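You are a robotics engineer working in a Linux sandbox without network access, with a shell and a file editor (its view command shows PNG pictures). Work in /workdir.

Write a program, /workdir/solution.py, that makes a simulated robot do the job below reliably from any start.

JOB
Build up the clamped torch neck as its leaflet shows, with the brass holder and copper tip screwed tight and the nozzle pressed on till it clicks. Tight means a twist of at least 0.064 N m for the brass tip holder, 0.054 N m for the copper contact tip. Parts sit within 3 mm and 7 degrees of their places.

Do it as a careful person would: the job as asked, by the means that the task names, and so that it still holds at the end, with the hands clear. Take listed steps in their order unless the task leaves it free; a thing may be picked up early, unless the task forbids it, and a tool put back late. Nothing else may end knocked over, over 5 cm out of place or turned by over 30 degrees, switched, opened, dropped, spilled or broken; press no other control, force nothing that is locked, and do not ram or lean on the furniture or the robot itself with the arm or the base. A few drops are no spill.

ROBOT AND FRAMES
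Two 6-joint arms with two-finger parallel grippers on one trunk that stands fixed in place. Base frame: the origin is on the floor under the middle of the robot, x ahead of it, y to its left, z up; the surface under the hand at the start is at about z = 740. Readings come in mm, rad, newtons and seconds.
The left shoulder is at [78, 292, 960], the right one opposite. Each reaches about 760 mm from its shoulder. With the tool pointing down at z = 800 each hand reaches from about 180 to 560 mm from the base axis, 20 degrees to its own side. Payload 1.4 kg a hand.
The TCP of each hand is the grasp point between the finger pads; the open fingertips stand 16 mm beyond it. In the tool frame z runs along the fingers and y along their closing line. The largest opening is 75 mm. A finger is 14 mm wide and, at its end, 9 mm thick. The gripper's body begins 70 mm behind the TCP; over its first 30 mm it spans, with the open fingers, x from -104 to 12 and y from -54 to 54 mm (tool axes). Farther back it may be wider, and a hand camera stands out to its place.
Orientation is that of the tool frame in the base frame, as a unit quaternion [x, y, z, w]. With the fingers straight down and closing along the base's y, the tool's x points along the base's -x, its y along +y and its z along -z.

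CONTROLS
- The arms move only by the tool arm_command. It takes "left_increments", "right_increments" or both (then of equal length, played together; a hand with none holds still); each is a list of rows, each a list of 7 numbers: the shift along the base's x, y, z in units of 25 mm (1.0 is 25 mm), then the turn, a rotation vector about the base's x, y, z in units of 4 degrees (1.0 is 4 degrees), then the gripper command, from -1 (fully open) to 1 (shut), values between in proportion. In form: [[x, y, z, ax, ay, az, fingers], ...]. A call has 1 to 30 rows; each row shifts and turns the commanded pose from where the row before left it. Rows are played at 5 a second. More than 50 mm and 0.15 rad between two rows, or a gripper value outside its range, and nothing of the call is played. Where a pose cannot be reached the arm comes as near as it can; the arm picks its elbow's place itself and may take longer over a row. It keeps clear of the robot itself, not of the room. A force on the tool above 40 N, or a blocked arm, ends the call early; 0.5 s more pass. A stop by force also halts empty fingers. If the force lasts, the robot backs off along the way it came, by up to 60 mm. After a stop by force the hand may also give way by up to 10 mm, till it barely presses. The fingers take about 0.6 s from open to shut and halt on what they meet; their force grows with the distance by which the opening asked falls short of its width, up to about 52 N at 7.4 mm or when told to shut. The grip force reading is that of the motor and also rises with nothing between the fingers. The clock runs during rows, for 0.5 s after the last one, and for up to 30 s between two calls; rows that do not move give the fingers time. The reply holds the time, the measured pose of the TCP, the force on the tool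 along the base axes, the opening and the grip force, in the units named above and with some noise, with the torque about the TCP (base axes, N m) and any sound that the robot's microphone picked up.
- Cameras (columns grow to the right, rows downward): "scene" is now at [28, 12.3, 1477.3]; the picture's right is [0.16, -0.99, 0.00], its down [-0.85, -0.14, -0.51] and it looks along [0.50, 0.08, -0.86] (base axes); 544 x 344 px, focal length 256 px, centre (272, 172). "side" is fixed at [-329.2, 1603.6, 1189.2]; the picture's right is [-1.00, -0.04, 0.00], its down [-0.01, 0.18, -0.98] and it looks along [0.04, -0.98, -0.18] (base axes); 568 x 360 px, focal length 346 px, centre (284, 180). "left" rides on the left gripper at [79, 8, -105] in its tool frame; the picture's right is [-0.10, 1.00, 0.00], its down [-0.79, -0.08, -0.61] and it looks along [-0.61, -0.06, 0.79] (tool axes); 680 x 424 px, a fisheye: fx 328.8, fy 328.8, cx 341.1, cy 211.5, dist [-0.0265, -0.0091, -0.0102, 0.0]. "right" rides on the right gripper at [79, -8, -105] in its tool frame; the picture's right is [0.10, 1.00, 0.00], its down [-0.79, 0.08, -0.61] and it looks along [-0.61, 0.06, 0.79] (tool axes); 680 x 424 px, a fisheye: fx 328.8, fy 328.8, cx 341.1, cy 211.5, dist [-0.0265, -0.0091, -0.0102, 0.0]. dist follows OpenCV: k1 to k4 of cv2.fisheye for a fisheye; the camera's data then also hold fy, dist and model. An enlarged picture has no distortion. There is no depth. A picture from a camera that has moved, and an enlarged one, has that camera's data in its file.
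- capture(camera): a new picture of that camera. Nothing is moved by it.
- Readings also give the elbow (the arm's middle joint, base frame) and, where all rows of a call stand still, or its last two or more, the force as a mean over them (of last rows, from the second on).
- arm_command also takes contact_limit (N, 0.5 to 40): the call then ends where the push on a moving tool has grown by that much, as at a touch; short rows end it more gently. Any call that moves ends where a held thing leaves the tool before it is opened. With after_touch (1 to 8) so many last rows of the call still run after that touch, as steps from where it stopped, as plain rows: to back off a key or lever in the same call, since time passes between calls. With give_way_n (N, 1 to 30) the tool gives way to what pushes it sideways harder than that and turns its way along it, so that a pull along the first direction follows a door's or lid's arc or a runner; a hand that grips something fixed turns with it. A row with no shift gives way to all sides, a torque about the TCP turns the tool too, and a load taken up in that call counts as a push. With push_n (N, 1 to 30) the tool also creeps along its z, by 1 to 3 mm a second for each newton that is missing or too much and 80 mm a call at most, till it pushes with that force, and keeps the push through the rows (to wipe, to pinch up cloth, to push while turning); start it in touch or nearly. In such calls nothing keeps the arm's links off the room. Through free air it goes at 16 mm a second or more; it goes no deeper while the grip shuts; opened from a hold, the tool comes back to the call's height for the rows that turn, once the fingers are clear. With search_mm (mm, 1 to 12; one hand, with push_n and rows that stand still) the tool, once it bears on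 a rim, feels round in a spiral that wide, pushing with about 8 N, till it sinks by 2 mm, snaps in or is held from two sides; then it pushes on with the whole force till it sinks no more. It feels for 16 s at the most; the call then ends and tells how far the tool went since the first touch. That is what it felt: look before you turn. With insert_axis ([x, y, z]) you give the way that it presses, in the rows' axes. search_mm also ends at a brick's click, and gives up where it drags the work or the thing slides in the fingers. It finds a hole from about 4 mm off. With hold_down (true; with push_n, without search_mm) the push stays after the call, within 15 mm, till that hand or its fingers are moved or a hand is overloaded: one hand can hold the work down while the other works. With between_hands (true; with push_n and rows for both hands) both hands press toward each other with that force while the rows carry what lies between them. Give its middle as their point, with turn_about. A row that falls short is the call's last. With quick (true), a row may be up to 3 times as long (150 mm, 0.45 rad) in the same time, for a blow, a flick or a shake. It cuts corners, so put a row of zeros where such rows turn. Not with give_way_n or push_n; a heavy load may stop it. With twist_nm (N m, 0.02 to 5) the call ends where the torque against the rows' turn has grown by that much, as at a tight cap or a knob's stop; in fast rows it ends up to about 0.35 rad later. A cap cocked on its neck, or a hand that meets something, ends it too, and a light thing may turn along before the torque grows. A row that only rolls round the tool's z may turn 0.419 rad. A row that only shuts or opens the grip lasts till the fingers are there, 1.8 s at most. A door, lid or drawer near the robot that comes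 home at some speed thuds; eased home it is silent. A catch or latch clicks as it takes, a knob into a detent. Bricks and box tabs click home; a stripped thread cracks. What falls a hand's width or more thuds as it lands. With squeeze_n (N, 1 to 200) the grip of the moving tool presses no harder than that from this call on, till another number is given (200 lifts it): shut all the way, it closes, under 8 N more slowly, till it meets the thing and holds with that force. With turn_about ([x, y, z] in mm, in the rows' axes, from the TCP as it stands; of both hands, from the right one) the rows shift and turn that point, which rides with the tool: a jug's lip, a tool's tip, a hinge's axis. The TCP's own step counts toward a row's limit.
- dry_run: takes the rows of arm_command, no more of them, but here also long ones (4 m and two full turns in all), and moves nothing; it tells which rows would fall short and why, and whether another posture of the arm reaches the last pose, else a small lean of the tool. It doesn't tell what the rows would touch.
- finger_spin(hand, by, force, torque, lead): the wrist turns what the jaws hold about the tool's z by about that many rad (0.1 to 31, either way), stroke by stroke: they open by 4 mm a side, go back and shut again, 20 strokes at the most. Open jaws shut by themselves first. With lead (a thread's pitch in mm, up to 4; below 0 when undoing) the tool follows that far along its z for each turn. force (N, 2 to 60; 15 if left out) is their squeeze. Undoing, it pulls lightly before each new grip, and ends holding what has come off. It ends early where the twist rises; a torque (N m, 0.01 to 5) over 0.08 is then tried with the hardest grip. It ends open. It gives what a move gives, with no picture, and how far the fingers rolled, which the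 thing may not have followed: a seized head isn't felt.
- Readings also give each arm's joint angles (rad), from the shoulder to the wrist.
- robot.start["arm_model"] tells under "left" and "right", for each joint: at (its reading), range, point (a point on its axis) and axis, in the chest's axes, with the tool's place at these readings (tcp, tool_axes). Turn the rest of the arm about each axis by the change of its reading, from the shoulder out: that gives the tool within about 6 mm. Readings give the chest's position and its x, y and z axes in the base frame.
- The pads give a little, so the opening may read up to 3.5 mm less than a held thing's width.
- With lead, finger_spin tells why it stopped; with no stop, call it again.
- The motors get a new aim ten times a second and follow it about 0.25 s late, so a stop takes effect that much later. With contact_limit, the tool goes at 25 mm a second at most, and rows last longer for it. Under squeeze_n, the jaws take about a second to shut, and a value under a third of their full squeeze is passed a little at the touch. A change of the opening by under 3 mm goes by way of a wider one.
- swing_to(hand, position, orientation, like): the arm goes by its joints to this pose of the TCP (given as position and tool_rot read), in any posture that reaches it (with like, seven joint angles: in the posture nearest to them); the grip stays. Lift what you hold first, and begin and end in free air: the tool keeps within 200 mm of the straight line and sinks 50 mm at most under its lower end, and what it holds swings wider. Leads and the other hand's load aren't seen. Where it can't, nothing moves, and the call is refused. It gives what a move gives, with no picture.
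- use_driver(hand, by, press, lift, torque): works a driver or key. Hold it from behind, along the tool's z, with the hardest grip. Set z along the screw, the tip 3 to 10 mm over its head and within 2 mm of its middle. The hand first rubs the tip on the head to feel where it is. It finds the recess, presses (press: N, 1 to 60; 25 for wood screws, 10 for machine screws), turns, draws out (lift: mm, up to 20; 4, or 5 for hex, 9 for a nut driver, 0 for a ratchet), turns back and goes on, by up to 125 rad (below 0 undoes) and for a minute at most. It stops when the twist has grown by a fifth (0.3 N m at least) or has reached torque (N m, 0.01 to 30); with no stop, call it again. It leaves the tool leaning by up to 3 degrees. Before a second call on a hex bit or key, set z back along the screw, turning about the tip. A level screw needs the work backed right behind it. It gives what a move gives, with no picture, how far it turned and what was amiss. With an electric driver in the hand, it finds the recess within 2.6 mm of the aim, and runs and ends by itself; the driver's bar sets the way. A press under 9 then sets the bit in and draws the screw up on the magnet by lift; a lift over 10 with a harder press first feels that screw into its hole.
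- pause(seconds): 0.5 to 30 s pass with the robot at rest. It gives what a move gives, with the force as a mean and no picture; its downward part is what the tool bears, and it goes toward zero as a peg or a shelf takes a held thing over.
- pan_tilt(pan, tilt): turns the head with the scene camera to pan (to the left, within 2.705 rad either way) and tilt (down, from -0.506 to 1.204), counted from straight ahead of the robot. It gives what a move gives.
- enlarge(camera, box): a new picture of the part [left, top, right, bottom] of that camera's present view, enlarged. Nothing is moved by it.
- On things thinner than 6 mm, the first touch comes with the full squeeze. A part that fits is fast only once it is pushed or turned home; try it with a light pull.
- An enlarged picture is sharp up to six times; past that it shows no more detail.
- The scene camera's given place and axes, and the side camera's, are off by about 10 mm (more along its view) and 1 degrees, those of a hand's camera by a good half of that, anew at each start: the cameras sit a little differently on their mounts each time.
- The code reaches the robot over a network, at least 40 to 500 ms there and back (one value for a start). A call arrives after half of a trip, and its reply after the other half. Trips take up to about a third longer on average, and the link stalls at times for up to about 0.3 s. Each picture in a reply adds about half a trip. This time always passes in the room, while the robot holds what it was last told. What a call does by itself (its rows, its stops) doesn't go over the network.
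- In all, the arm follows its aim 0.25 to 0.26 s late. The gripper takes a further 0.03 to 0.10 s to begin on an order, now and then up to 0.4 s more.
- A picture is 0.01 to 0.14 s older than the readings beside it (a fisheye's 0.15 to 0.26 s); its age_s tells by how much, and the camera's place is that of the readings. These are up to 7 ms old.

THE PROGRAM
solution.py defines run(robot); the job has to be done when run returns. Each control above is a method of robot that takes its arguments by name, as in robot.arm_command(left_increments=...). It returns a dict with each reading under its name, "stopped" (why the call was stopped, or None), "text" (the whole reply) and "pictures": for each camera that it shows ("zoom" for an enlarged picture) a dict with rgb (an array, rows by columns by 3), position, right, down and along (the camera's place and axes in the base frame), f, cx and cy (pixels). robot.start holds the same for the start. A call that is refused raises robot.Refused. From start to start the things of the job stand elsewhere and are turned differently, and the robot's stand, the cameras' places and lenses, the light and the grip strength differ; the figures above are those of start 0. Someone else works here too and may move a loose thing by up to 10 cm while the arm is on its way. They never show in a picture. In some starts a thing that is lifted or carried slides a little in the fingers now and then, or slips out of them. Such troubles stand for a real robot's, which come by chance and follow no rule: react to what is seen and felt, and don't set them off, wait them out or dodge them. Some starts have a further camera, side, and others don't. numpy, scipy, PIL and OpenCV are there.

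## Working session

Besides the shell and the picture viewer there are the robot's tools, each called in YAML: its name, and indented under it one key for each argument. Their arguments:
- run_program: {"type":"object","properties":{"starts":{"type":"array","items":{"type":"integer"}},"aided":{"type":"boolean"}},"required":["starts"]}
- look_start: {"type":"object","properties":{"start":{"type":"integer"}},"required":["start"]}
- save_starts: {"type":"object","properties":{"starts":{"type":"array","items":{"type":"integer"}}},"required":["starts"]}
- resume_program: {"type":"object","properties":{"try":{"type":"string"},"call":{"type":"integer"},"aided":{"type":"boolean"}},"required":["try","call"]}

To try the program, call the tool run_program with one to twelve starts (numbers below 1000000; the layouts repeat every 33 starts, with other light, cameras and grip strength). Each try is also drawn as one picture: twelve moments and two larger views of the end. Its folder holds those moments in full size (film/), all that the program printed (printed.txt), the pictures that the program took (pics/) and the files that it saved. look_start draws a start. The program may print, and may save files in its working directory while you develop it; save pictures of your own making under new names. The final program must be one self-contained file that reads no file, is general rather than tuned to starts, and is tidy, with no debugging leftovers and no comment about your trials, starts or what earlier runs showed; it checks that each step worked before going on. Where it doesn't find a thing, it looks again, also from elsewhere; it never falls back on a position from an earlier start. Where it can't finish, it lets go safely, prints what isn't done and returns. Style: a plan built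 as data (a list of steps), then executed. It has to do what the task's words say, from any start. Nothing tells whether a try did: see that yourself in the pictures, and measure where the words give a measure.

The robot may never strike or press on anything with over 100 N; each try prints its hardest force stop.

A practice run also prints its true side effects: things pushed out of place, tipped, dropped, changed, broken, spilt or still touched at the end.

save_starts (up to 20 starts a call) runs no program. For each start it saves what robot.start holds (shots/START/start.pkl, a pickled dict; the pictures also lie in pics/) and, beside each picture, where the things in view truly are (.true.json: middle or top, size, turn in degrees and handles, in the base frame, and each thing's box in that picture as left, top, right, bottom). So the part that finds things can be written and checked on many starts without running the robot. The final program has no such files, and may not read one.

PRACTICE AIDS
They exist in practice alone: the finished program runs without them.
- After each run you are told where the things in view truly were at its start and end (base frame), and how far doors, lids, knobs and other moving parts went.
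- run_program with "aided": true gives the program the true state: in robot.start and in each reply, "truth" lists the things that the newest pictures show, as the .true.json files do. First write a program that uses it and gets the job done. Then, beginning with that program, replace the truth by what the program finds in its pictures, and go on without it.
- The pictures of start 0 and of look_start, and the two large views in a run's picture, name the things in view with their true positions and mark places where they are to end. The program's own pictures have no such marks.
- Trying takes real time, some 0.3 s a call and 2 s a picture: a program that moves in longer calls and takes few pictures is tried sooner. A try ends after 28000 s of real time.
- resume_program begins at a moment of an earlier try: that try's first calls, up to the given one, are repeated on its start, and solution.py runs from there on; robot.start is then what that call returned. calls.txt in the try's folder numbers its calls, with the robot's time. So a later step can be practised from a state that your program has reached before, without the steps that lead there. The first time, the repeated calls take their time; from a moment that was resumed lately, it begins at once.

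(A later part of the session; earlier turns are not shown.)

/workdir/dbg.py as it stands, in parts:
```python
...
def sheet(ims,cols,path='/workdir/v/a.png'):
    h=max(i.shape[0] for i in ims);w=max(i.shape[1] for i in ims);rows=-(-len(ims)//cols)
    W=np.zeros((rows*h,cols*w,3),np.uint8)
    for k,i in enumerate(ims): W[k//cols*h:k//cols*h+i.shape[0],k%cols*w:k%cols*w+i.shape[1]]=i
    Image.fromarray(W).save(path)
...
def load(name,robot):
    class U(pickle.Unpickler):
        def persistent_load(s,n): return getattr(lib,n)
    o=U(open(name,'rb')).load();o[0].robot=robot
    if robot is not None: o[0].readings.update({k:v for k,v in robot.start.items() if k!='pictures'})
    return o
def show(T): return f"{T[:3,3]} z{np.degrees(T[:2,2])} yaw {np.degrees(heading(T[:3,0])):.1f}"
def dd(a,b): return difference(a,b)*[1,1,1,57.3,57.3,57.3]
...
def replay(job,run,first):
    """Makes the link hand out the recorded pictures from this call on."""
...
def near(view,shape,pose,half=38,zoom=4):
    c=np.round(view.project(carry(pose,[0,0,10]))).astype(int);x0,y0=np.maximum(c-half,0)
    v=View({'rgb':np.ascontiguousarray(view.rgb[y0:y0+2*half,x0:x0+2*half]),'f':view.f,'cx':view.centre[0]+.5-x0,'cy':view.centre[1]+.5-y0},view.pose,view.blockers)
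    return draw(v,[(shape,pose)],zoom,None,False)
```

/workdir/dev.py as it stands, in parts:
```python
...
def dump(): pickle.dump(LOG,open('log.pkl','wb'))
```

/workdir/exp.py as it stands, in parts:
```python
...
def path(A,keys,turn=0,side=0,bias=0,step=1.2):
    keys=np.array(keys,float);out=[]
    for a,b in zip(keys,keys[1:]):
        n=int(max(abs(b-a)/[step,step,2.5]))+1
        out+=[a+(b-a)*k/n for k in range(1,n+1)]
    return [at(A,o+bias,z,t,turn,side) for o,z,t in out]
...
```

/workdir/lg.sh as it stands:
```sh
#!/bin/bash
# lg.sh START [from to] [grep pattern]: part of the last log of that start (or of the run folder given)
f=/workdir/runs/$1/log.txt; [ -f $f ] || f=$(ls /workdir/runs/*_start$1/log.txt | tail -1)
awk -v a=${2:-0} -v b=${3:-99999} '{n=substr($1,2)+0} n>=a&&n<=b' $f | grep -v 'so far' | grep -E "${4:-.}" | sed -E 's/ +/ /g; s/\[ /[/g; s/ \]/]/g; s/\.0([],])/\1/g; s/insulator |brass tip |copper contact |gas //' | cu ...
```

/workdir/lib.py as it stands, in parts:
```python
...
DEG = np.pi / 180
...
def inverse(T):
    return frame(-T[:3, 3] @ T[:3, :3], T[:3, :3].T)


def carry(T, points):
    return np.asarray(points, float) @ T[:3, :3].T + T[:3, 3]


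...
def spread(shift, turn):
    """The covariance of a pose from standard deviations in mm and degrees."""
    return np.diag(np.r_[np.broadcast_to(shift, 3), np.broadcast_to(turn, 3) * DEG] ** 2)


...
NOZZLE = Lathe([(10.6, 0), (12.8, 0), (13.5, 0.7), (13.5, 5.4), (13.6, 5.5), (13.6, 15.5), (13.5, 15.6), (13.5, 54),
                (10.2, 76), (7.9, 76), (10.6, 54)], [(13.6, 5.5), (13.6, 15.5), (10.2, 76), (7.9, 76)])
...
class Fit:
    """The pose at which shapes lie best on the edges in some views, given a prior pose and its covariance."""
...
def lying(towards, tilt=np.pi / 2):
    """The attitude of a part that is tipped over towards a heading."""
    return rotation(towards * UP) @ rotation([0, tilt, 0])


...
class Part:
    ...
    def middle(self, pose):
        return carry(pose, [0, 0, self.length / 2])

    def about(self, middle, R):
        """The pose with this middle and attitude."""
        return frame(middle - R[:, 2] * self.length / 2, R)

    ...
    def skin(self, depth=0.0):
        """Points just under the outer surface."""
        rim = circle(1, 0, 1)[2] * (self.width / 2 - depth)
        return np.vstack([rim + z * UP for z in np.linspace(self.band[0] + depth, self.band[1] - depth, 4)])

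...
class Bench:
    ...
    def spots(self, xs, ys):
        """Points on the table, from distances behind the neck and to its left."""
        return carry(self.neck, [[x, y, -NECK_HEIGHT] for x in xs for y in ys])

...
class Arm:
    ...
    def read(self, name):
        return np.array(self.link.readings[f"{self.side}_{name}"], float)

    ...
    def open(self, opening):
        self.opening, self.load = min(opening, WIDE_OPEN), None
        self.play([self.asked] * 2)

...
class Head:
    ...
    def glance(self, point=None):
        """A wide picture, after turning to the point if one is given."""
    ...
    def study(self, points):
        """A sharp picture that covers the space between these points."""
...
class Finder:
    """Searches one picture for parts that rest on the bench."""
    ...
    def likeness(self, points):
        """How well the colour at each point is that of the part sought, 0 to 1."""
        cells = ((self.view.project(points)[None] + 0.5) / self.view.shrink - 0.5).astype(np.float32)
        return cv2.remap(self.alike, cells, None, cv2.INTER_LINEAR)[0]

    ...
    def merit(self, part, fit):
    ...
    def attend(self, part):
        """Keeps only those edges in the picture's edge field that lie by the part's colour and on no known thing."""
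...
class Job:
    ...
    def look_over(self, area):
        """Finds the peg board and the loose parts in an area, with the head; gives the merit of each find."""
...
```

View /workdir/runs/049_start31/film.png

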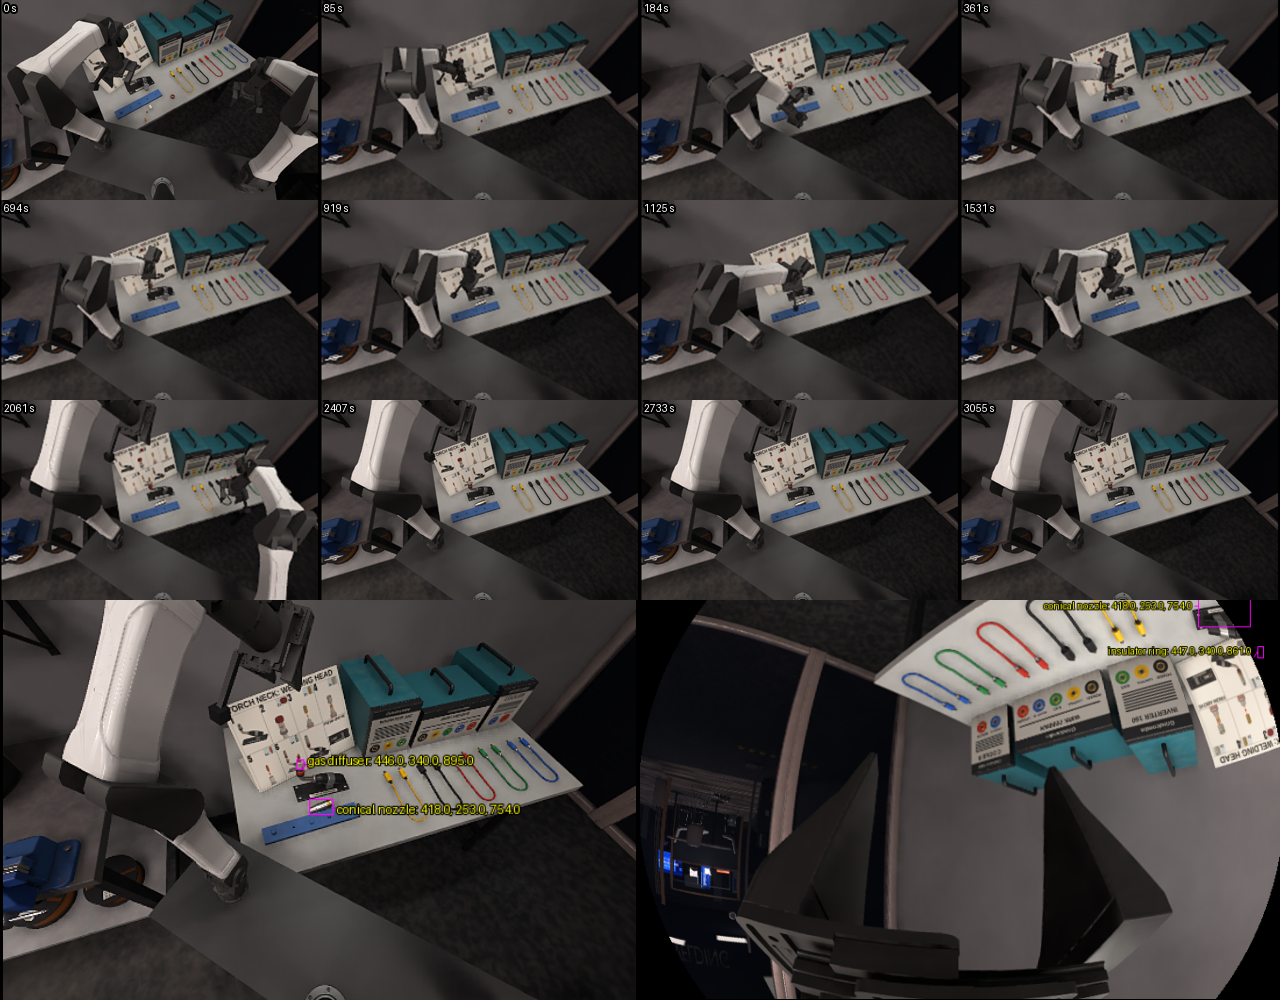

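```bash
cd /workdir && ./lg.sh 31 467 504 | head -40; cat dbg.py; cat t16.py t17.py t15.py; sed -n '485,545p' runs/049_start31/calls.txt | cut -c1-150; ls runs/049_start31/pics | wc -l
```

```text
[467 786s] STEP 8 real 572
[467 786s] plan nozzle l c0 l45 lo16 o14 p29 [492.2 232.39 772.23] z[35.27 20.36] yaw -149.9 None
[470 796s] travel l [0.41 0.38 2.23 0.01 2.22 0.78] shift [0. 0. 0.]
[472 798s] see nozzle loose [0.87 0.08 0.98 -0.12 0.07 -0.] 0.83 648 | rel [27.31 -101.19 -142.03] gap 41.7 ([474, 240, 778], -1, 0, [740, 816])
[472 798s] plan nozzle l c0 l45 lo16 o14 p29 [492.17 232.38 772.26] z[35.07 20.29] yaw -149.9 None
[476 804s] see nozzle loose [-1. -0.14 0.05 -0.09 -0.22 0.] 0.78 510 | rel [25.24 -101.47 -142.95] gap 41.7 ([474, 240, 778], -1, 0, [740, 816])
[478 808s] settled [-0.06 0.17 0.22] F [-1.2 -0.2 0.8]
[479 810s] shut gap 26.0 55.0 miss [0.57 -0.53 0.03] F [-2.5 0.2 0.3]
[482 813s] see nozzle held [1. 0.05 -0.35 -0.33 -0.39 0.] 0.79 376 | rel [25.36 -101.63 -110.81] gap 26.0 ([473, 240, 810], -1, 1, [772, 848])
[484 817s] !! arm_command stopped in row 9 (left hand): the held thing left the tool; the commanded pose is now the measured one
[484 817s] Trouble: the left arm stopped short: stopped in row 9 (left hand): the held thing left the tool; the commanded pose is now the measured one.
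[489 827s] travel l [-0. -0. 0.91 1.49 1.57 0.01] shift [0. 0. 0.]
[503 827s] merit nozzle 0.34
[503 827s] found nozzle False ([418, 253, 754], -127, 90, [740, 767])
from lib import *
from PIL import Image
import pickle
np.set_printoptions(precision=2,suppress=True,linewidth=170)
def draw(view,items,zoom=1,crop=None,flip=True,gamma=0.75):
    im=cv2.resize(view.rgb,None,fx=zoom,fy=zoom,interpolation=cv2.INTER_CUBIC)
    im=(255*(im/255.)**gamma).astype(np.uint8);pts=[]
    for shape,pose in items:
        _,px,n=view.outline(shape,pose,0.6)
        if not len(px): continue
        d,w=[x[:,0] for x in view.edges_near(px,n,1.5)];pts.append(px)
        for uv,r,ww in zip(px,d,w):
            u,v=np.round((uv+.5)*zoom-.5).astype(int)
            cv2.circle(im,(int(u),int(v)),1 if zoom>1 else 0,(0,255,0) if abs(r)<1.2 and ww>.3 else (255,0,255),-1)
    if crop and pts:
        p=np.vstack(pts);c=((p.min(0)+p.max(0))/2*zoom).astype(int);w,h=crop
        im=np.pad(im,((h,h),(w,w),(0,0)))[c[1]+h-h//2:c[1]+h+h//2,c[0]+w-w//2:c[0]+w+w//2]
    return im[::-1,::-1] if flip else im
def sheet(ims,cols,path='/workdir/v/a.png'):
    h=max(i.shape[0] for i in ims);w=max(i.shape[1] for i in ims);rows=-(-len(ims)//cols)
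    W=np.zeros((rows*h,cols*w,3),np.uint8)
    for k,i in enumerate(ims): W[k//cols*h:k//cols*h+i.shape[0],k%cols*w:k%cols*w+i.shape[1]]=i
    Image.fromarray(W).save(path)
import lib,os,copy
NAMES={'ring':'insulator ring','holder':'brass tip holder','diffuser':'gas diffuser','tip':'copper contact tip','nozzle':'conical nozzle'}
mkparts=torch_parts
def truth(link,name):
    return next((t for t in link.readings.get('truth',[]) if name in t['name']),None)
def from_truth(link,bench):
    for p in bench.parts:
        t=truth(link,p.name)
        if t and not p.mounted: p.pose=frame([*t['centre'][:2],t['foot_top_z'][0]],rotation(UP*t['yaw']*DEG))
    t=truth(link,'blue peg board')
    if t: bench.board=frame([*t['centre'][:2],740],rotation(UP*t['yaw']*DEG))
def save(name,link,*objs):
    r=link.robot;link.robot=None
    ids={id(getattr(lib,n)):n for n in('NECK','RING','HOLDER','DIFFUSER','TIP','NOZZLE')}
    class P(pickle.Pickler):
        def persistent_id(s,o): return ids.get(id(o))
    P(open(name,'wb')).dump((link,)+objs);link.robot=r

def load(name,robot):
    class U(pickle.Unpickler):
        def persistent_load(s,n): return getattr(lib,n)
    o=U(open(name,'rb')).load();o[0].robot=robot
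    if robot is not None: o[0].readings.update({k:v for k,v in robot.start.items() if k!='pictures'})
    return o
def show(T): return f"{T[:3,3]} z{np.degrees(T[:2,2])} yaw {np.degrees(heading(T[:3,0])):.1f}"
def dd(a,b): return difference(a,b)*[1,1,1,57.3,57.3,57.3]
import json,glob
def picfile(path):
    p=json.load(open(path[:-4]+'.json'));p['rgb']=np.asarray(Image.open(path).convert('RGB'));return p
NECKS={0:(558,-25,0),1:(558,75,0),2:(558,75,0),3:(558,-25,0),5:(558,175,0),6:(508,25,0),8:(518,-59,-45),9:(518,-59,-45),10:(508,25,0),11:(589,-59,-45),12:(518,-59,-45),13:(483,-307,-45),14:(589,-59,-45),15:(508,75,0),16:(412,448,45),17:(558,25,0),18:(508,125,0),19:(589,-59,-45)}
def surveys(which=None):
    for n in which or NECKS:
        pics,T=pickle.load(open(sorted(glob.glob(f'/workdir/runs/03[012]_start{n}/survey.pkl'))[-1],'rb'))
        yield n,[View(*p,shrink=2) for p in pics],T
def callpic(run,call):
    calls=[l.split() for l in open(f'/workdir/runs/{run}/calls.txt') if l[0].isdigit()]
    k=sum(c[-1] in('capture','enlarge') for c in calls if int(c[0])<=call)
    fs=[f for f in sorted(glob.glob(f'/workdir/runs/{run}/pics/*.png')) if not os.path.basename(f).startswith('000')]
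    return picfile(fs[k-1])
def replay(job,run,first):
    """Makes the link hand out the recorded pictures from this call on."""
    n=[first-1];calls={int(l.split()[0]):l.split()[-1] for l in open(f'/workdir/runs/{run}/calls.txt') if l[0].isdigit()}
    def call(control,**k):
        n[0]+=1
        while calls[n[0]]!=control: n[0]+=1
        p=callpic(run,n[0]) if control in('capture','enlarge') else None
        return {'pictures':{'scene':p,'zoom':p},'text':'','stopped':None}
    job.link.call=call
def near(view,shape,pose,half=38,zoom=4):
    c=np.round(view.project(carry(pose,[0,0,10]))).astype(int);x0,y0=np.maximum(c-half,0)
    v=View({'rgb':np.ascontiguousarray(view.rgb[y0:y0+2*half,x0:x0+2*half]),'f':view.f,'cx':view.centre[0]+.5-x0,'cy':view.centre[1]+.5-y0},view.pose,view.blockers)
    return draw(v,[(shape,pose)],zoom,None,False)
from dbg import *
link,job,n=load('runs/044_start41/step5.pkl',None);b=job.bench;part=b.parts[4];arm=job.arms[0]
p=callpic('044_start41',325);print({k:v for k,v in p.items() if k!='rgb'},p['rgb'].shape)
q=np.array([0.67,0.93,1.2,1.04,1.43,1.5]);cam=arm.chain.frames(q,arm.chain.errors)[6]@arm.mount
v=View(p,cam,b.scenery());ims=[]
pose=part.pose;print(show(pose))
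for t in (1.2,5):
    f=locate(v,part.shape,pose,spread(8,[t,t,10]),16);print(f.score,dd(f.pose,pose));ims.append(draw(v,[(part.shape,f.pose)],2,(420,420)))
sheet(ims,2)
from dbg import *
link,job,n=load('runs/044_start41/step5.pkl',None);b=job.bench;part=b.parts[4]
replay(job,'044_start41',330)
ims=[];F=lib.Finder.merit
def merit(self,p,fit):
    m=F(self,p,fit)
    if p is part and np.linalg.norm(p.middle(fit.pose)[:2]-[376,49])<15:
        print('%.2f score %.2f'%(m,fit.score),fit.count,p.middle(fit.pose),fit.pose[:3,2],np.percentile(self.likeness(carry(fit.pose, p.skin(1.2))), 60))
        ims.append(near(self.view,p.shape,fit.pose))
    return m
lib.Finder.merit=merit
part.pose=None;job.look_over(job.WIDE)
sheet(ims[:8],4)
from dbg import *
import sys,time,collections
for f in sorted(glob.glob('runs/043_*/step99.pkl')):
    link,job,n=load(f,None)
    b=job.bench;L=inverse(b.neck)
    for p in b.parts: p.letdowns=[]
    part=next(b.parts[k] for k in (0,2,4,1,3) if not b.parts[k].mounted)
    if part.pose is None: print(f,part.name,'lost');continue
    print(f,part.name,'mid',carry(L,part.middle(part.pose))+143*UP,'axis',(L@part.pose)[:3,2],end=' ')
    try:
        arm,g,place=plan_fetch(job.arms,part,job.arms);h=inverse(g.hand)@g.foot
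        print('direct' if place is None else 'ends' if abs(h[1,2])>.7 else 'relay')
    except Trouble as e: print(e)
485 818.4 s arm_command
486 818.7 s dry_run
487 820.9 s arm_command
488 821.2 s dry_run
489 826.8 s arm_command
490 827.1 s capture
491 827.5 s enlarge
492 828.0 s enlarge
493 828.4 s enlarge
494 828.8 s enlarge
495 829.2 s enlarge
496 829.7 s enlarge
497 830.1 s enlarge
498 830.6 s enlarge
499 831.0 s enlarge
500 831.4 s enlarge
501 831.9 s enlarge
502 832.3 s enlarge
503 832.7 s enlarge
504 863.1 s dry_run
505 869.9 s arm_command
506 871.1 s pause
507 871.4 s enlarge
508 872.3 s enlarge
509 874.0 s enlarge
510 875.8 s dry_run
511 879.6 s arm_command
512 880.9 s pause
513 881.2 s enlarge
514 882.2 s enlarge
515 884.1 s enlarge
516 885.9 s dry_run
517 889.5 s arm_command
518 890.9 s pause
519 891.1 s enlarge
520 918.7 s dry_run
521 923.5 s arm_command
522 924.8 s pause
523 925.0 s enlarge
524 949.0 s dry_run
525 955.8 s arm_command
526 958.2 s arm_command
527 959.5 s pause
528 959.8 s enlarge
529 986.4 s dry_run
530 989.8 s arm_command
531 991.0 s pause
532 991.3 s enlarge
533 1016.0 s dry_run
534 1021.0 s arm_command
535 1022.3 s pause
536 1022.6 s enlarge
537 1043.6 s dry_run
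538 1048.4 s arm_command
539 1049.7 s pause
540 1050.0 s enlarge
541 1058.9 s arm_command
542 1059.2 s dry_run
543 1061.4 s arm_command
544 1061.8 s dry_run
545 1067.9 s arm_command
596
```

```bash
cd /workdir && cat > t23.py <<'E'
from dbg import *
import time
link,job,n=load('runs/049_start31/step8.pkl',None);b=job.bench;part=b.parts[3]
replay(job,'049_start31',490)
job.head.glance();places=b.spots(*job.WIDE)
view=job.head.study(np.vstack([places + corner for corner in product((-50, 50), (-50, 50), (0, 60))]))
part.pose=None
pickle.dump((view.rgb,view.f,view.centre,view.pose),open('m31.pkl','wb'))
F=Finder(view,b,80,0.7);F.attend(part);ims=[]
for a in (-127,-127+180,-37,-37+180):
  pose=part.about(np.array([418,253,753.5]),lying(a*DEG))
  fit=Fit([(view,part.shape)],pose,spread([4,4,.7],[1.5,1.5,10]),rounds=((5, 20), (3, 10), (2.5, 1)))
  print(a,fit.score,F.merit(part,fit),dd(fit.pose,pose),np.percentile(F.likeness(carry(fit.pose, part.skin(1.2))), 60))
  ims.append(near(view,part.shape,fit.pose,100,2))
print(carry(inverse(b.neck),[418,253,753.5]),carry(inverse(b.board),[418,253,753.5]))
sheet(ims,2)
E
python t23.py
```

```text
-127 0.0 0.0 [0. 0. 0. 0. 0. 0.] 0.0
53 0.0 0.0 [0. 0. 0. 0. 0. 0.] 0.0
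-37 0.0 0.0 [0. 0. 0. 0. 0. 0.] 0.0
143 0.0 0.0 [0. 0. 0. 0. 0. 0.] 0.0
[ -93.44  -23.55 -129.5 ] [26.95 33.35 13.45]
```

View /workdir/v/a.png

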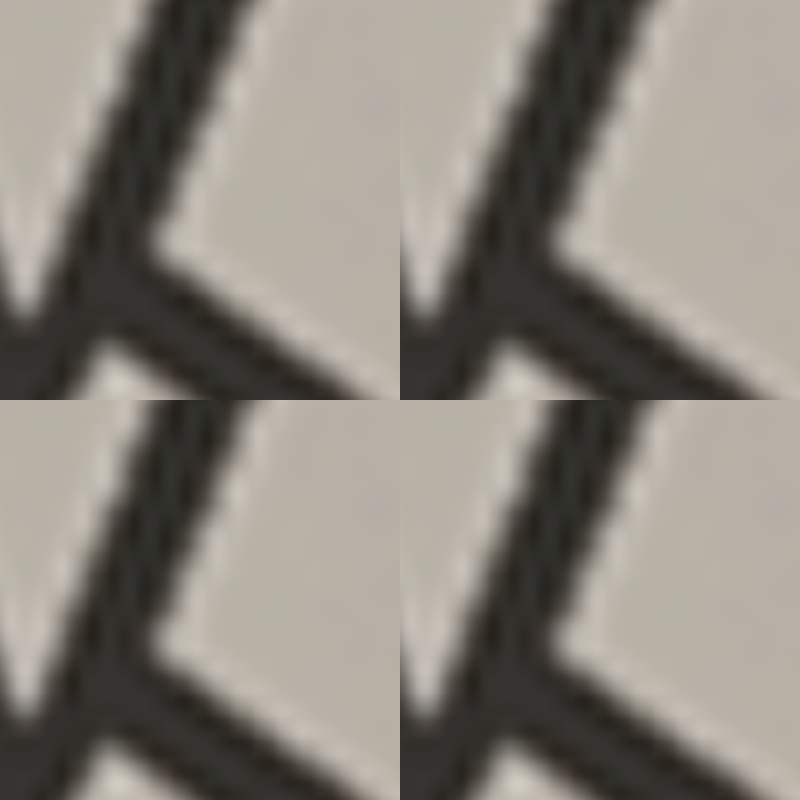

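```bash
cd /workdir && ls runs/049_start31/pics | head -12; ls runs/049_start31/pics | tail -4; grep -cE 'capture|enlarge' runs/049_start31/calls.txt; ls runs/049_start31/pics/*.png | wc -l; ls runs/049_start31/; awk '$1<=503' runs/049_start31/calls.txt | grep -cE 'capture|enlarge'
```

```text
000_left.json
000_left.png
000_right.json
000_right.png
000_scene.json
000_scene.png
000_side.json
000_side.png
004_scene.json
004_scene.png
006_scene.json
006_scene.png
996_zoom.json
996_zoom.png
997_zoom.json
997_zoom.png
294
298
calls.txt
film
film.png
ims
log.txt
pics
printed.txt
solution.py
step0.pkl
step1.pkl
step2.pkl
step3.pkl
step4.pkl
step5.pkl
step6.pkl
step7.pkl
step8.pkl
step99.pkl
105
```

```bash
cd /workdir && python - <<'E'
s=open('dbg.py').read()
s=s.replace("sorted(glob.glob(f'/workdir/runs/{run}/pics/*.png')) if","sorted(glob.glob(f'/workdir/runs/{run}/pics/*.png'),key=lambda f:int(os.path.basename(f).split('_')[0])) if")
open('dbg.py','w').write(s)
E
python t23.py
```

```text
-127 0.1676067687922611 0.09427880744564687 [-0.69  0.55 -0.01 -0.04  0.02  4.19] 1.0
53 0.17049093644692628 0.09590115175139603 [ 1.53  2.63  0.05  0.11 -0.07  2.74] 1.0
-37 0.41341745631084836 0.23254731917485222 [-0.56 -2.52 -0.02 -0.23 -0.33  1.77] 1.0
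143 0.4056461030708483 0.22817593297735217 [ 0.02 -1.57 -0.05  0.12  0.15  0.01] 1.0
[ -93.44  -23.55 -129.5 ] [26.95 33.35 13.45]
```

View /workdir/v/a.png

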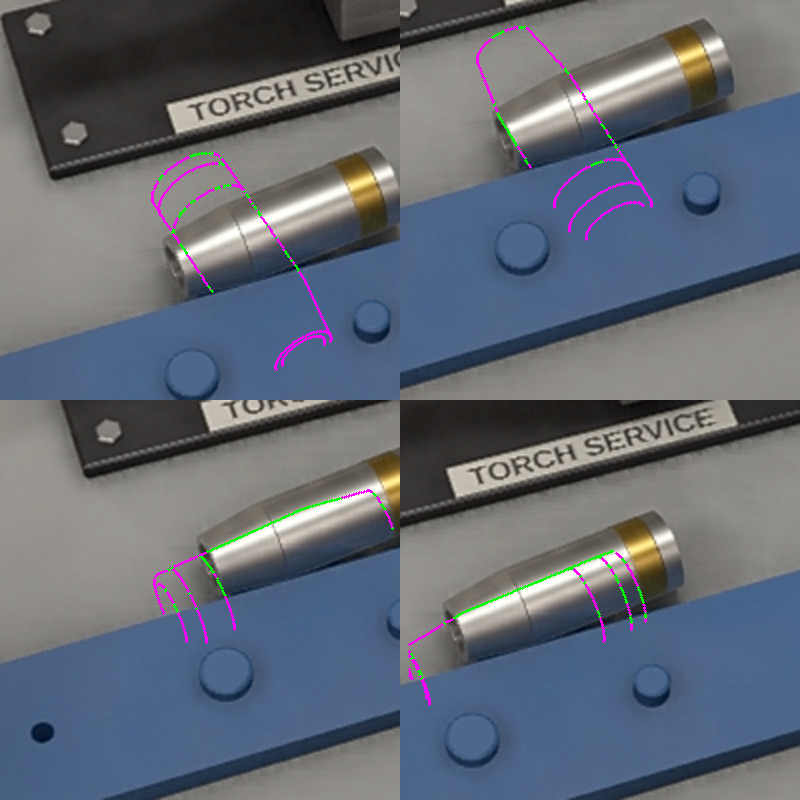

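```bash
cd /workdir && cat > t23.py <<'E'
from dbg import *
import time
link,job,n=load('runs/049_start31/step8.pkl',None);b=job.bench;part=b.parts[3]
replay(job,'049_start31',490)
part.pose=None
ims=[];F=lib.Finder.merit
def merit(self,p,fit):
    m=F(self,p,fit)
    print('%.2f score %.2f'%(m,fit.score),fit.count,p.middle(fit.pose),fit.pose[:3,2],np.percentile(self.likeness(carry(fit.pose, p.skin(1.2))), 60))
    if np.linalg.norm(p.middle(fit.pose)[:2]-[425,253])<40: ims.append(near(self.view,p.shape,fit.pose,150,1))
    return m
lib.Finder.merit=merit
C=lib.candidates
def cand(view,shape,poses,radius):
    r=C(view,shape,poses,radius)
    if shape is NOZZLE and r and r[0][0]>0.25: print('   ',carry(inverse(b.neck),part.middle(poses[0])),[(round(m,2),part.middle(p),p[:3,2]) for m,p in r[:1]])
    return r
lib.candidates=cand
print(show(b.board));t=time.time()
job.look_over(job.WIDE);print(show(b.board),time.time()-t)
if ims: sheet(ims[:8],4)
E
python t23.py
```

```text
[375.42 247.96 740.03] z[-0.02 -0.01] yaw -44.3
    [-260.  260. -105.] [(0.28, array([ 61.4 , 346.21, 777.85]), array([0., 0., 1.]))]
    [-180.   20. -105.] [(0.26, array([368.42, 241.36, 801.23]), array([0., 0., 1.]))]
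    [-180.  100. -105.] [(0.48, array([250.67, 336.32, 792.22]), array([0., 0., 1.]))]
    [-180.  180. -105.] [(0.35, array([256.01, 333.8 , 788.07]), array([0., 0., 1.]))]
    [-180.  260. -105.] [(0.28, array([165.13, 413.35, 788.16]), array([0., 0., 1.]))]
    [-100.  -60. -105.] [(0.32, array([387.46, 255.34, 760.65]), array([0., 0., 1.]))]
    [-100.   20. -105.] [(0.34, array([421.62, 316.68, 811.01]), array([0., 0., 1.]))]
    [-100.  100. -105.] [(0.5, array([259.53, 348.12, 758.86]), array([0., 0., 1.]))]
    [-100.  180. -105.] [(0.39, array([262.56, 346.71, 754.64]), array([0., 0., 1.]))]
    [-100.  260. -105.] [(0.27, array([225.15, 511.7 , 817.34]), array([0., 0., 1.]))]
    [ -20. -300. -105.] [(0.25, array([660.1 ,  44.38, 771.75]), array([0., 0., 1.]))]
    [ -20.   20. -105.] [(0.38, array([439.75, 329.23, 775.35]), array([0., 0., 1.]))]
    [ -20.  100. -105.] [(0.26, array([397.87, 449.87, 814.76]), array([0., 0., 1.]))]
    [ -20.  260. -105.] [(0.26, array([233.12, 534.85, 783.99]), array([0., 0., 1.]))]
    [  60. -620. -105.] [(0.3, array([952.34, -11.19, 782.03]), array([0., 0., 1.]))]
    [  60. -540. -105.] [(0.27, array([880.41,  40.66, 767.3 ]), array([0., 0., 1.]))]
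    [  60. -460. -105.] [(0.35, array([840.2 ,  95.89, 788.36]), array([0., 0., 1.]))]
    [  60. -380. -105.] [(0.29, array([811.46,  93.81, 813.22]), array([0., 0., 1.]))]
    [  60. -300. -105.] [(0.28, array([729.37, 215.16, 796.73]), array([0., 0., 1.]))]
    [  60. -220. -105.] [(0.3, array([709.83, 207.95, 815.56]), array([0., 0., 1.]))]
    [  60.   20. -105.] [(0.26, array([554.17, 367.33, 805.31]), array([0., 0., 1.]))]
    [  60.  100. -105.] [(0.27, array([485.65, 429.07, 793.44]), array([0., 0., 1.]))]
    [  60.  180. -105.] [(0.28, array([430.51, 521.75, 811.7 ]), array([0., 0., 1.]))]
    [ 140. -620. -105.] [(0.3, array([998.05, -53.77, 777.12]), array([0., 0., 1.]))]
    [ 140. -540. -105.] [(0.3, array([913.07,  42.31, 739.54]), array([0., 0., 1.]))]
    [ 140. -460. -105.] [(0.31, array([878.66,  56.85, 762.51]), array([0., 0., 1.]))]
    [ 140. -380. -105.] [(0.29, array([801.37, 187.44, 748.96]), array([0., 0., 1.]))]
    [ 140. -300. -105.] [(0.38, array([786.75, 244.09, 793.44]), array([0., 0., 1.]))]
    [ 140. -220. -105.] [(0.35, array([768.24, 237.29, 811.51]), array([0., 0., 1.]))]
    [ 140. -140. -105.] [(0.3, array([672.73, 344.62, 788.25]), array([0., 0., 1.]))]
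    [ 140.  100. -105.] [(0.27, array([541.24, 490.  , 797.34]), array([0., 0., 1.]))]
    [ 140.  180. -105.] [(0.32, array([449.52, 561.92, 781.92]), array([0., 0., 1.]))]
0.28 score 0.28 661 [251.52 333.39 789.98] [ 0.02 -0.02  1.  ] 1.0
0.24 score 0.24 661 [252.27 335.73 790.  ] [ 0.01 -0.    1.  ] 1.0
0.27 score 0.27 661 [251.18 330.76 789.94] [-0.   -0.01  1.  ] 1.0
0.26 score 0.35 659 [851.15  97.28 777.93] [-0. -0.  1.] 1.0
0.34 score 0.34 661 [253.68 332.06 789.96] [-0.01  0.    1.  ] 1.0
0.29 score 0.29 661 [374.42 248.57 790.05] [0. 0. 1.] 1.0
    [-260.  -620.  -129.5] [(0.29, array([ 745.12, -238.79,  757.72]), array([0.5 , 0.87, 0.  ]))]
    [-260.  -540.  -129.5] [(0.29, array([ 621.78, -236.07,  724.92]), array([ 0.71, -0.71,  0.  ]))]
    [-260.  -460.  -129.5] [(0.34, array([ 637.12, -131.7 ,  767.4 ]), array([-0.26,  0.97,  0.  ]))]
    [-260.  -380.  -129.5] [(0.26, array([ 521.17, -138.37,  739.9 ]), array([ 0.71, -0.71,  0.  ]))]
    [-260.  -300.  -129.5] [(0.28, array([534.56, -40.5 , 779.11]), array([-0.26,  0.97,  0.  ]))]
    [-260.   260.  -129.5] [(0.33, array([110.94, 360.02, 762.86]), array([1., 0., 0.]))]
    [-180.  -620.  -129.5] [(0.39, array([ 793.37, -186.43,  756.11]), array([0.71, 0.71, 0.  ]))]
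    [-180.  -540.  -129.5] [(0.36, array([ 757.6 , -173.15,  790.89]), array([0.71, 0.71, 0.  ]))]
    [-180.  -460.  -129.5] [(0.33, array([ 652.13, -141.33,  751.72]), array([-0.26,  0.97,  0.  ]))]
    [-180.  -380.  -129.5] [(0.32, array([574.29, -48.93, 728.42]), array([0.26, 0.97, 0.  ]))]
    [-180.  -300.  -129.5] [(0.3, array([564.7 , -45.34, 767.19]), array([-0.71, -0.71,  0.  ]))]
    [-180.  -140.  -129.5] [(0.3, array([447.  , 149.71, 762.91]), array([-0.71,  0.71,  0.  ]))]
    [-180.   -60.  -129.5] [(0.28, array([435.96, 146.76, 781.74]), array([-0.71,  0.71,  0.  ]))]
    [-180.   100.  -129.5] [(0.33, array([283.44, 331.48, 778.36]), array([ 0.71, -0.71,  0.  ]))]
    [-180.   180.  -129.5] [(0.33, array([211.78, 368.14, 767.13]), array([ 0.71, -0.71,  0.  ]))]
    [-180.   260.  -129.5] [(0.36, array([133.13, 412.5 , 759.29]), array([1., 0., 0.]))]
    [-100.  -620.  -129.5] [(0.43, array([ 826.59, -166.15,  746.01]), array([0.71, 0.71, 0.  ]))]
    [-100.  -540.  -129.5] [(0.42, array([ 790.43, -155.54,  779.41]), array([0.71, 0.71, 0.  ]))]
    [-100.  -460.  -129.5] [(0.38, array([724.86, -64.11, 759.53]), array([0.71, 0.71, 0.  ]))]
    [-100.  -380.  -129.5] [(0.33, array([665.21,  52.23, 752.61]), array([0.71, 0.71, 0.  ]))]
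    [-100.  -300.  -129.5] [(0.34, array([641.39,  53.65, 780.95]), array([0.71, 0.71, 0.  ]))]
    [-100.  -220.  -129.5] [(0.31, array([604.39,  74.51, 790.6 ]), array([0.87, 0.5 , 0.  ]))]
    [-100.  -140.  -129.5] [(0.32, array([492.75, 187.54, 757.41]), array([ 0.71, -0.71,  0.  ]))]
    [-100.   -60.  -129.5] [(0.46, array([435.25, 245.44, 756.74]), array([-0.71,  0.71,  0.  ]))]
    [-100.    20.  -129.5] [(0.44, array([428.66, 241.97, 768.83]), array([-0.71,  0.71,  0.  ]))]
    [-100.   100.  -129.5] [(0.33, array([276.63, 329.88, 733.74]), array([ 0.71, -0.71,  0.  ]))]
    [-100.   180.  -129.5] [(0.36, array([244.68, 396.07, 747.25]), array([ 0.71, -0.71,  0.  ]))]
    [-100.   260.  -129.5] [(0.31, array([202.86, 402.6 , 727.69]), array([0., 1., 0.]))]
    [ -20.  -620.  -129.5] [(0.4, array([ 854.4 , -163.06,  728.81]), array([0.71, 0.71, 0.  ]))]
    [ -20.  -540.  -129.5] [(0.36, array([812.44, -60.63, 732.24]), array([-0.71, -0.71,  0.  ]))]
    [ -20.  -460.  -129.5] [(0.37, array([749.97, -63.92, 736.67]), array([0.71, 0.71, 0.  ]))]
    [ -20.  -380.  -129.5] [(0.35, array([695.05,  63.68, 731.91]), array([0.71, 0.71, 0.  ]))]
    [ -20.  -300.  -129.5] [(0.35, array([658.63,  80.4 , 746.02]), array([-0.71, -0.71,  0.  ]))]
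    [ -20.  -140.  -129.5] [(0.36, array([512.23, 196.32, 721.78]), array([ 0.71, -0.71,  0.  ]))]
    [ -20.   -60.  -129.5] [(0.38, array([454.71, 254.27, 721.  ]), array([-0.71,  0.71,  0.  ]))]
    [ -20.    20.  -129.5] [(0.37, array([458.6 , 309.93, 755.82]), array([-0.71,  0.71,  0.  ]))]
    [ -20.   100.  -129.5] [(0.38, array([412.3 , 437.36, 791.41]), array([ 0.87, -0.5 ,  0.  ]))]
    [ -20.   180.  -129.5] [(0.28, array([339.62, 506.16, 790.27]), array([0.71, 0.71, 0.  ]))]
    [ -20.   260.  -129.5] [(0.27, array([244.73, 498.21, 739.94]), array([ 0.71, -0.71,  0.  ]))]
    [  60.  -620.  -129.5] [(0.45, array([963.97, -38.57, 775.18]), array([ 0.71, -0.71,  0.  ]))]
    [  60.  -540.  -129.5] [(0.43, array([914.13,   5.56, 783.14]), array([ 0.71, -0.71,  0.  ]))]
    [  60.  -460.  -129.5] [(0.45, array([834.74, 110.52, 761.55]), array([ 0.71, -0.71,  0.  ]))]
    [  60.  -380.  -129.5] [(0.45, array([811.11, 123.56, 790.53]), array([ 0.97, -0.26,  0.  ]))]
    [  60.  -300.  -129.5] [(0.43, array([742.6 , 179.43, 778.25]), array([ 0.26, -0.97,  0.  ]))]
    [  60.  -220.  -129.5] [(0.28, array([713.98, 183.37, 787.  ]), array([ 0.87, -0.5 ,  0.  ]))]
    [  60.  -140.  -129.5] [(0.37, array([603.66, 336.73, 773.72]), array([ 0.71, -0.71,  0.  ]))]
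    [  60.   -60.  -129.5] [(0.37, array([595.26, 333.07, 786.57]), array([-0.71,  0.71,  0.  ]))]
    [  60.    20.  -129.5] [(0.38, array([497.64, 343.99, 734.44]), array([-0.71,  0.71,  0.  ]))]
    [  60.   100.  -129.5] [(0.4, array([430.23, 458.96, 753.89]), array([ 0.87, -0.5 ,  0.  ]))]
    [  60.   180.  -129.5] [(0.34, array([432.73, 468.86, 752.6 ]), array([ 0.97, -0.26,  0.  ]))]
    [  60.   260.  -129.5] [(0.28, array([322.92, 540.94, 736.58]), array([0.71, 0.71, 0.  ]))]
    [ 140.  -620.  -129.5] [(0.48, array([982.78,   2.68, 729.5 ]), array([ 0.71, -0.71,  0.  ]))]
    [ 140.  -540.  -129.5] [(0.46, array([919.82,  88.33, 725.65]), array([ 0.97, -0.26,  0.  ]))]
    [ 140.  -460.  -129.5] [(0.52, array([870.76, 129.27, 735.54]), array([ 0.97, -0.26,  0.  ]))]
    [ 140.  -380.  -129.5] [(0.48, array([845.02, 125.88, 759.46]), array([ 0.97, -0.26,  0.  ]))]
    [ 140.  -300.  -129.5] [(0.46, array([800.02, 166.92, 763.51]), array([ 0.97, -0.26,  0.  ]))]
    [ 140.  -220.  -129.5] [(0.48, array([737.34, 320.29, 783.81]), array([-0.87,  0.5 ,  0.  ]))]
    [ 140.  -140.  -129.5] [(0.4, array([636.39, 354.6 , 739.2 ]), array([ 0.87, -0.5 ,  0.  ]))]
    [ 140.   -60.  -129.5] [(0.41, array([629.03, 350.01, 748.51]), array([ 0.87, -0.5 ,  0.  ]))]
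    [ 140.    20.  -129.5] [(0.35, array([548.42, 458.96, 755.92]), array([-0.71, -0.71,  0.  ]))]
    [ 140.   100.  -129.5] [(0.4, array([455.05, 486.66, 718.12]), array([ 0.87, -0.5 ,  0.  ]))]
    [ 140.   180.  -129.5] [(0.37, array([463.83, 562.36, 766.83]), array([-0.5 , -0.87,  0.  ]))]
    [ 140.   260.  -129.5] [(0.29, array([428.42, 601.81, 760.81]), array([0.71, 0.71, 0.  ]))]
0.33 score 0.44 579 [851.4  126.45 754.31] [ 0.94 -0.34  0.02] 1.0
0.26 score 0.35 580 [990.03 -39.8  754.  ] [ 0.73 -0.68  0.02] 1.0
0.30 score 0.41 580 [851.45 128.55 753.1 ] [ 0.96 -0.29 -0.01] 1.0
0.29 score 0.38 580 [890.56  86.53 753.88] [ 0.95 -0.31  0.01] 1.0
0.29 score 0.39 578 [842.75 110.97 753.71] [ 0.72 -0.69  0.01] 1.0
0.27 score 0.36 579 [997.41 -21.97 753.43] [ 0.95 -0.31 -0.  ] 1.0
    [-260.   -620.   -102.85] [(0.37, array([ 727.69, -246.16,  769.17]), array([-0.57,  0.42,  0.71]))]
    [-260.   -540.   -102.85] [(0.54, array([ 698.08, -216.96,  805.32]), array([-0.35,  0.61,  0.71]))]
    [-260.   -460.   -102.85] [(0.45, array([ 627.21, -135.14,  784.4 ]), array([-0.57,  0.42,  0.71]))]
    [-260.   -380.   -102.85] [(0.37, array([ 598.02, -136.9 ,  820.58]), array([-0.57,  0.42,  0.71]))]
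    [-260.   -300.   -102.85] [(0.46, array([527.07, -43.61, 798.11]), array([-0.57,  0.42,  0.71]))]
    [-260.   -220.   -102.85] [(0.27, array([402.38, -58.7 , 756.9 ]), array([0.62, 0.69, 0.37]))]
    [-260.   -140.   -102.85] [(0.28, array([345.31,   0.89, 754.58]), array([0.62, 0.69, 0.37]))]
    [-260.    -60.   -102.85] [(0.29, array([253.42, 137.37, 759.01]), array([-0.04, -0.42,  0.91]))]
    [-260.     20.   -102.85] [(0.31, array([217.5 , 166.36, 764.66]), array([-0.21, -0.37,  0.91]))]
    [-260.    100.   -102.85] [(0.35, array([219.29, 163.58, 767.92]), array([-0.21, -0.37,  0.91]))]
    [-260.    180.   -102.85] [(0.26, array([159.38, 325.87, 781.11]), array([-0.1 ,  0.92,  0.37]))]
    [-260.    260.   -102.85] [(0.32, array([118.24, 403.53, 795.35]), array([-0.1 ,  0.92,  0.37]))]
    [-180.   -620.   -102.85] [(0.53, array([ 747.75, -237.59,  752.87]), array([-0.35,  0.61,  0.71]))]
    [-180.   -540.   -102.85] [(0.51, array([ 714.4 , -220.8 ,  789.38]), array([-0.35,  0.61,  0.71]))]
    [-180.   -460.   -102.85] [(0.44, array([ 648.62, -139.83,  771.09]), array([-0.07,  0.7 ,  0.71]))]
    [-180.   -380.   -102.85] [(0.42, array([560.57, -50.89, 740.82]), array([-0.57,  0.42,  0.71]))]
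    [-180.   -300.   -102.85] [(0.44, array([545.9 , -51.72, 782.38]), array([-0.34,  0.25,  0.91]))]
    [-180.   -220.   -102.85] [(0.28, array([529.52,  27.02, 804.92]), array([-0.34,  0.25,  0.91]))]
    [-180.   -140.   -102.85] [(0.38, array([447.94, 167.35, 782.55]), array([ 0.62, -0.69,  0.37]))]
    [-180.    -60.   -102.85] [(0.4, array([399.26, 243.  , 808.24]), array([-0.04, -0.42,  0.91]))]
    [-180.     20.   -102.85] [(0.53, array([358.23, 234.74, 797.71]), array([-0.34, -0.25,  0.91]))]
    [-180.    100.   -102.85] [(0.46, array([281.85, 319.71, 799.  ]), array([-0.04, -0.42,  0.91]))]
    [-180.    180.   -102.85] [(0.58, array([276.87, 320.9 , 792.38]), array([-0.21, -0.37,  0.91]))]
    [-180.    260.   -102.85] [(0.41, array([105.39, 414.2 , 767.44]), array([-0.1 ,  0.92,  0.37]))]
    [-100.   -620.   -102.85] [(0.45, array([ 822.81, -150.69,  760.3 ]), array([-0.35,  0.61,  0.71]))]
    [-100.   -540.   -102.85] [(0.42, array([ 783.95, -147.18,  793.51]), array([-0.35,  0.61,  0.71]))]
    [-100.   -460.   -102.85] [(0.42, array([725.28, -10.12, 777.51]), array([-0.69,  0.15,  0.71]))]
    [-100.   -380.   -102.85] [(0.47, array([676.95,  50.41, 788.97]), array([-0.69, -0.15,  0.71]))]
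    [-100.   -300.   -102.85] [(0.51, array([625.37,  84.09, 793.93]), array([-0.69, -0.15,  0.71]))]
    [-100.   -220.   -102.85] [(0.55, array([604.68,  79.94, 820.32]), array([-0.41,  0.09,  0.91]))]
    [-100.   -140.   -102.85] [(0.4, array([458.18, 132.17, 748.76]), array([-0.69,  0.15,  0.71]))]
    [-100.    -60.   -102.85] [(0.47, array([445.72, 215.5 , 778.93]), array([-0.69,  0.15,  0.71]))]
    [-100.     20.   -102.85] [(0.45, array([426.71, 254.99, 793.07]), array([-0.69,  0.15,  0.71]))]
    [-100.    100.   -102.85] [(0.47, array([290.79, 331.61, 764.32]), array([-0.04, -0.42,  0.91]))]
    [-100.    180.   -102.85] [(0.52, array([279.83, 348.31, 757.4 ]), array([-0.07, -0.7 ,  0.71]))]
    [-100.    260.   -102.85] [(0.32, array([240.68, 413.98, 767.22]), array([0.39, 0.17, 0.91]))]
    [ -20.   -620.   -102.85] [(0.44, array([ 874.7 , -138.19,  765.49]), array([-0.57,  0.42,  0.71]))]
    [ -20.   -540.   -102.85] [(0.48, array([804.78, -48.54, 745.44]), array([-0.57,  0.42,  0.71]))]
    [ -20.   -460.   -102.85] [(0.47, array([773.81, -47.42, 778.35]), array([-0.69,  0.15,  0.71]))]
    [ -20.   -380.   -102.85] [(0.48, array([699.56,  44.15, 757.38]), array([-0.69, -0.15,  0.71]))]
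    [ -20.   -300.   -102.85] [(0.57, array([651.83,  86.19, 764.19]), array([-0.69, -0.15,  0.71]))]
    [ -20.   -220.   -102.85] [(0.28, array([585.6 , 206.38, 758.55]), array([-0.75, -0.54,  0.37]))]
    [ -20.   -140.   -102.85] [(0.4, array([537.62, 208.97, 763.24]), array([-0.69,  0.15,  0.71]))]
    [ -20.    -60.   -102.85] [(0.41, array([460.75, 257.36, 748.09]), array([-0.07, -0.7 ,  0.71]))]
    [ -20.     20.   -102.85] [(0.4, array([441.17, 271.55, 753.93]), array([-0.69, -0.15,  0.71]))]
    [ -20.    100.   -102.85] [(0.33, array([397.69, 461.5 , 807.53]), array([0.29, 0.88, 0.37]))]
    [ -20.    180.   -102.85] [(0.25, array([386.17, 445.19, 804.58]), array([-0.34, -0.25,  0.91]))]
    [ -20.    260.   -102.85] [(0.25, array([229.58, 532.87, 770.55]), array([-0.46, -0.8 ,  0.37]))]
    [  60.   -620.   -102.85] [(0.45, array([970.63, -87.97, 805.34]), array([-0.91,  0.19,  0.37]))]
    [  60.   -540.   -102.85] [(0.51, array([890.16,  35.87, 777.17]), array([-0.69, -0.15,  0.71]))]
    [  60.   -460.   -102.85] [(0.57, array([828.97,  97.62, 774.99]), array([-0.69, -0.15,  0.71]))]
    [  60.   -380.   -102.85] [(0.73, array([780.11, 135.08, 783.46]), array([-0.69, -0.15,  0.71]))]
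    [  60.   -300.   -102.85] [(0.75, array([735.88, 170.96, 792.81]), array([-0.69, -0.15,  0.71]))]
    [  60.   -220.   -102.85] [(0.44, array([700.92, 175.22, 801.58]), array([-0.04, -0.42,  0.91]))]
    [  60.   -140.   -102.85] [(0.45, array([623.56, 338.63, 811.27]), array([-0.69,  0.15,  0.71]))]
    [  60.    -60.   -102.85] [(0.43, array([582.42, 332.55, 797.42]), array([-0.07, -0.7 ,  0.71]))]
    [  60.     20.   -102.85] [(0.36, array([463.85, 355.73, 743.52]), array([-0.34, -0.25,  0.91]))]
    [  60.    100.   -102.85] [(0.34, array([419.29, 455.3 , 768.85]), array([ 0.47, -0.53,  0.71]))]
    [  60.    180.   -102.85] [(0.32, array([428.32, 520.41, 812.94]), array([-0.34, -0.25,  0.91]))]
    [ 140.   -620.   -102.85] [(0.6, array([979.97, -13.07, 738.04]), array([-0.91,  0.19,  0.37]))]
    [ 140.   -540.   -102.85] [(0.54, array([922.43,  27.79, 747.33]), array([-0.69, -0.15,  0.71]))]
    [ 140.   -460.   -102.85] [(0.71, array([862.07,  98.35, 743.7 ]), array([-0.69, -0.15,  0.71]))]
    [ 140.   -380.   -102.85] [(0.79, array([814.19, 138.79, 751.19]), array([-0.69, -0.15,  0.71]))]
    [ 140.   -300.   -102.85] [(0.66, array([769.87, 177.07, 758.7 ]), array([-0.69, -0.15,  0.71]))]
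    [ 140.   -220.   -102.85] [(0.54, array([739.5 , 309.44, 795.92]), array([-0.91,  0.19,  0.37]))]
    [ 140.   -140.   -102.85] [(0.53, array([711.67, 318.47, 811.78]), array([-0.07, -0.7 ,  0.71]))]
    [ 140.    -60.   -102.85] [(0.47, array([612.13, 350.55, 758.78]), array([-0.07, -0.7 ,  0.71]))]
    [ 140.     20.   -102.85] [(0.42, array([546.66, 504.78, 807.53]), array([-0.07, -0.7 ,  0.71]))]
    [ 140.    100.   -102.85] [(0.42, array([537.44, 509.64, 807.25]), array([-0.57, -0.42,  0.71]))]
    [ 140.    180.   -102.85] [(0.42, array([460.05, 562.24, 790.74]), array([-0.34, -0.25,  0.91]))]
    [ 140.    260.   -102.85] [(0.27, array([433.77, 628.99, 813.25]), array([-0.04, -0.42,  0.91]))]
0.35 score 0.47 662 [784.98 134.91 775.76] [-0.66 -0.14  0.74] 1.0
0.38 score 0.50 665 [823.66  94.17 776.24] [-0.68 -0.11  0.72] 1.0
0.34 score 0.45 687 [944.62  -9.7  768.86] [-0.89  0.15  0.43] 1.0
0.27 score 0.48 662 [643.05  85.84 777.28] [-0.68 -0.13  0.72] 1.0
0.12 score 0.21 517 [280.17 326.26 779.96] [-0.21 -0.4   0.89] 1.0
0.33 score 0.44 664 [827.3   98.28 776.48] [-0.69 -0.14  0.71] 1.0
[374.97 247.35 740.04] z[-0.02 -0.01] yaw -44.5 51.8419930934906
```

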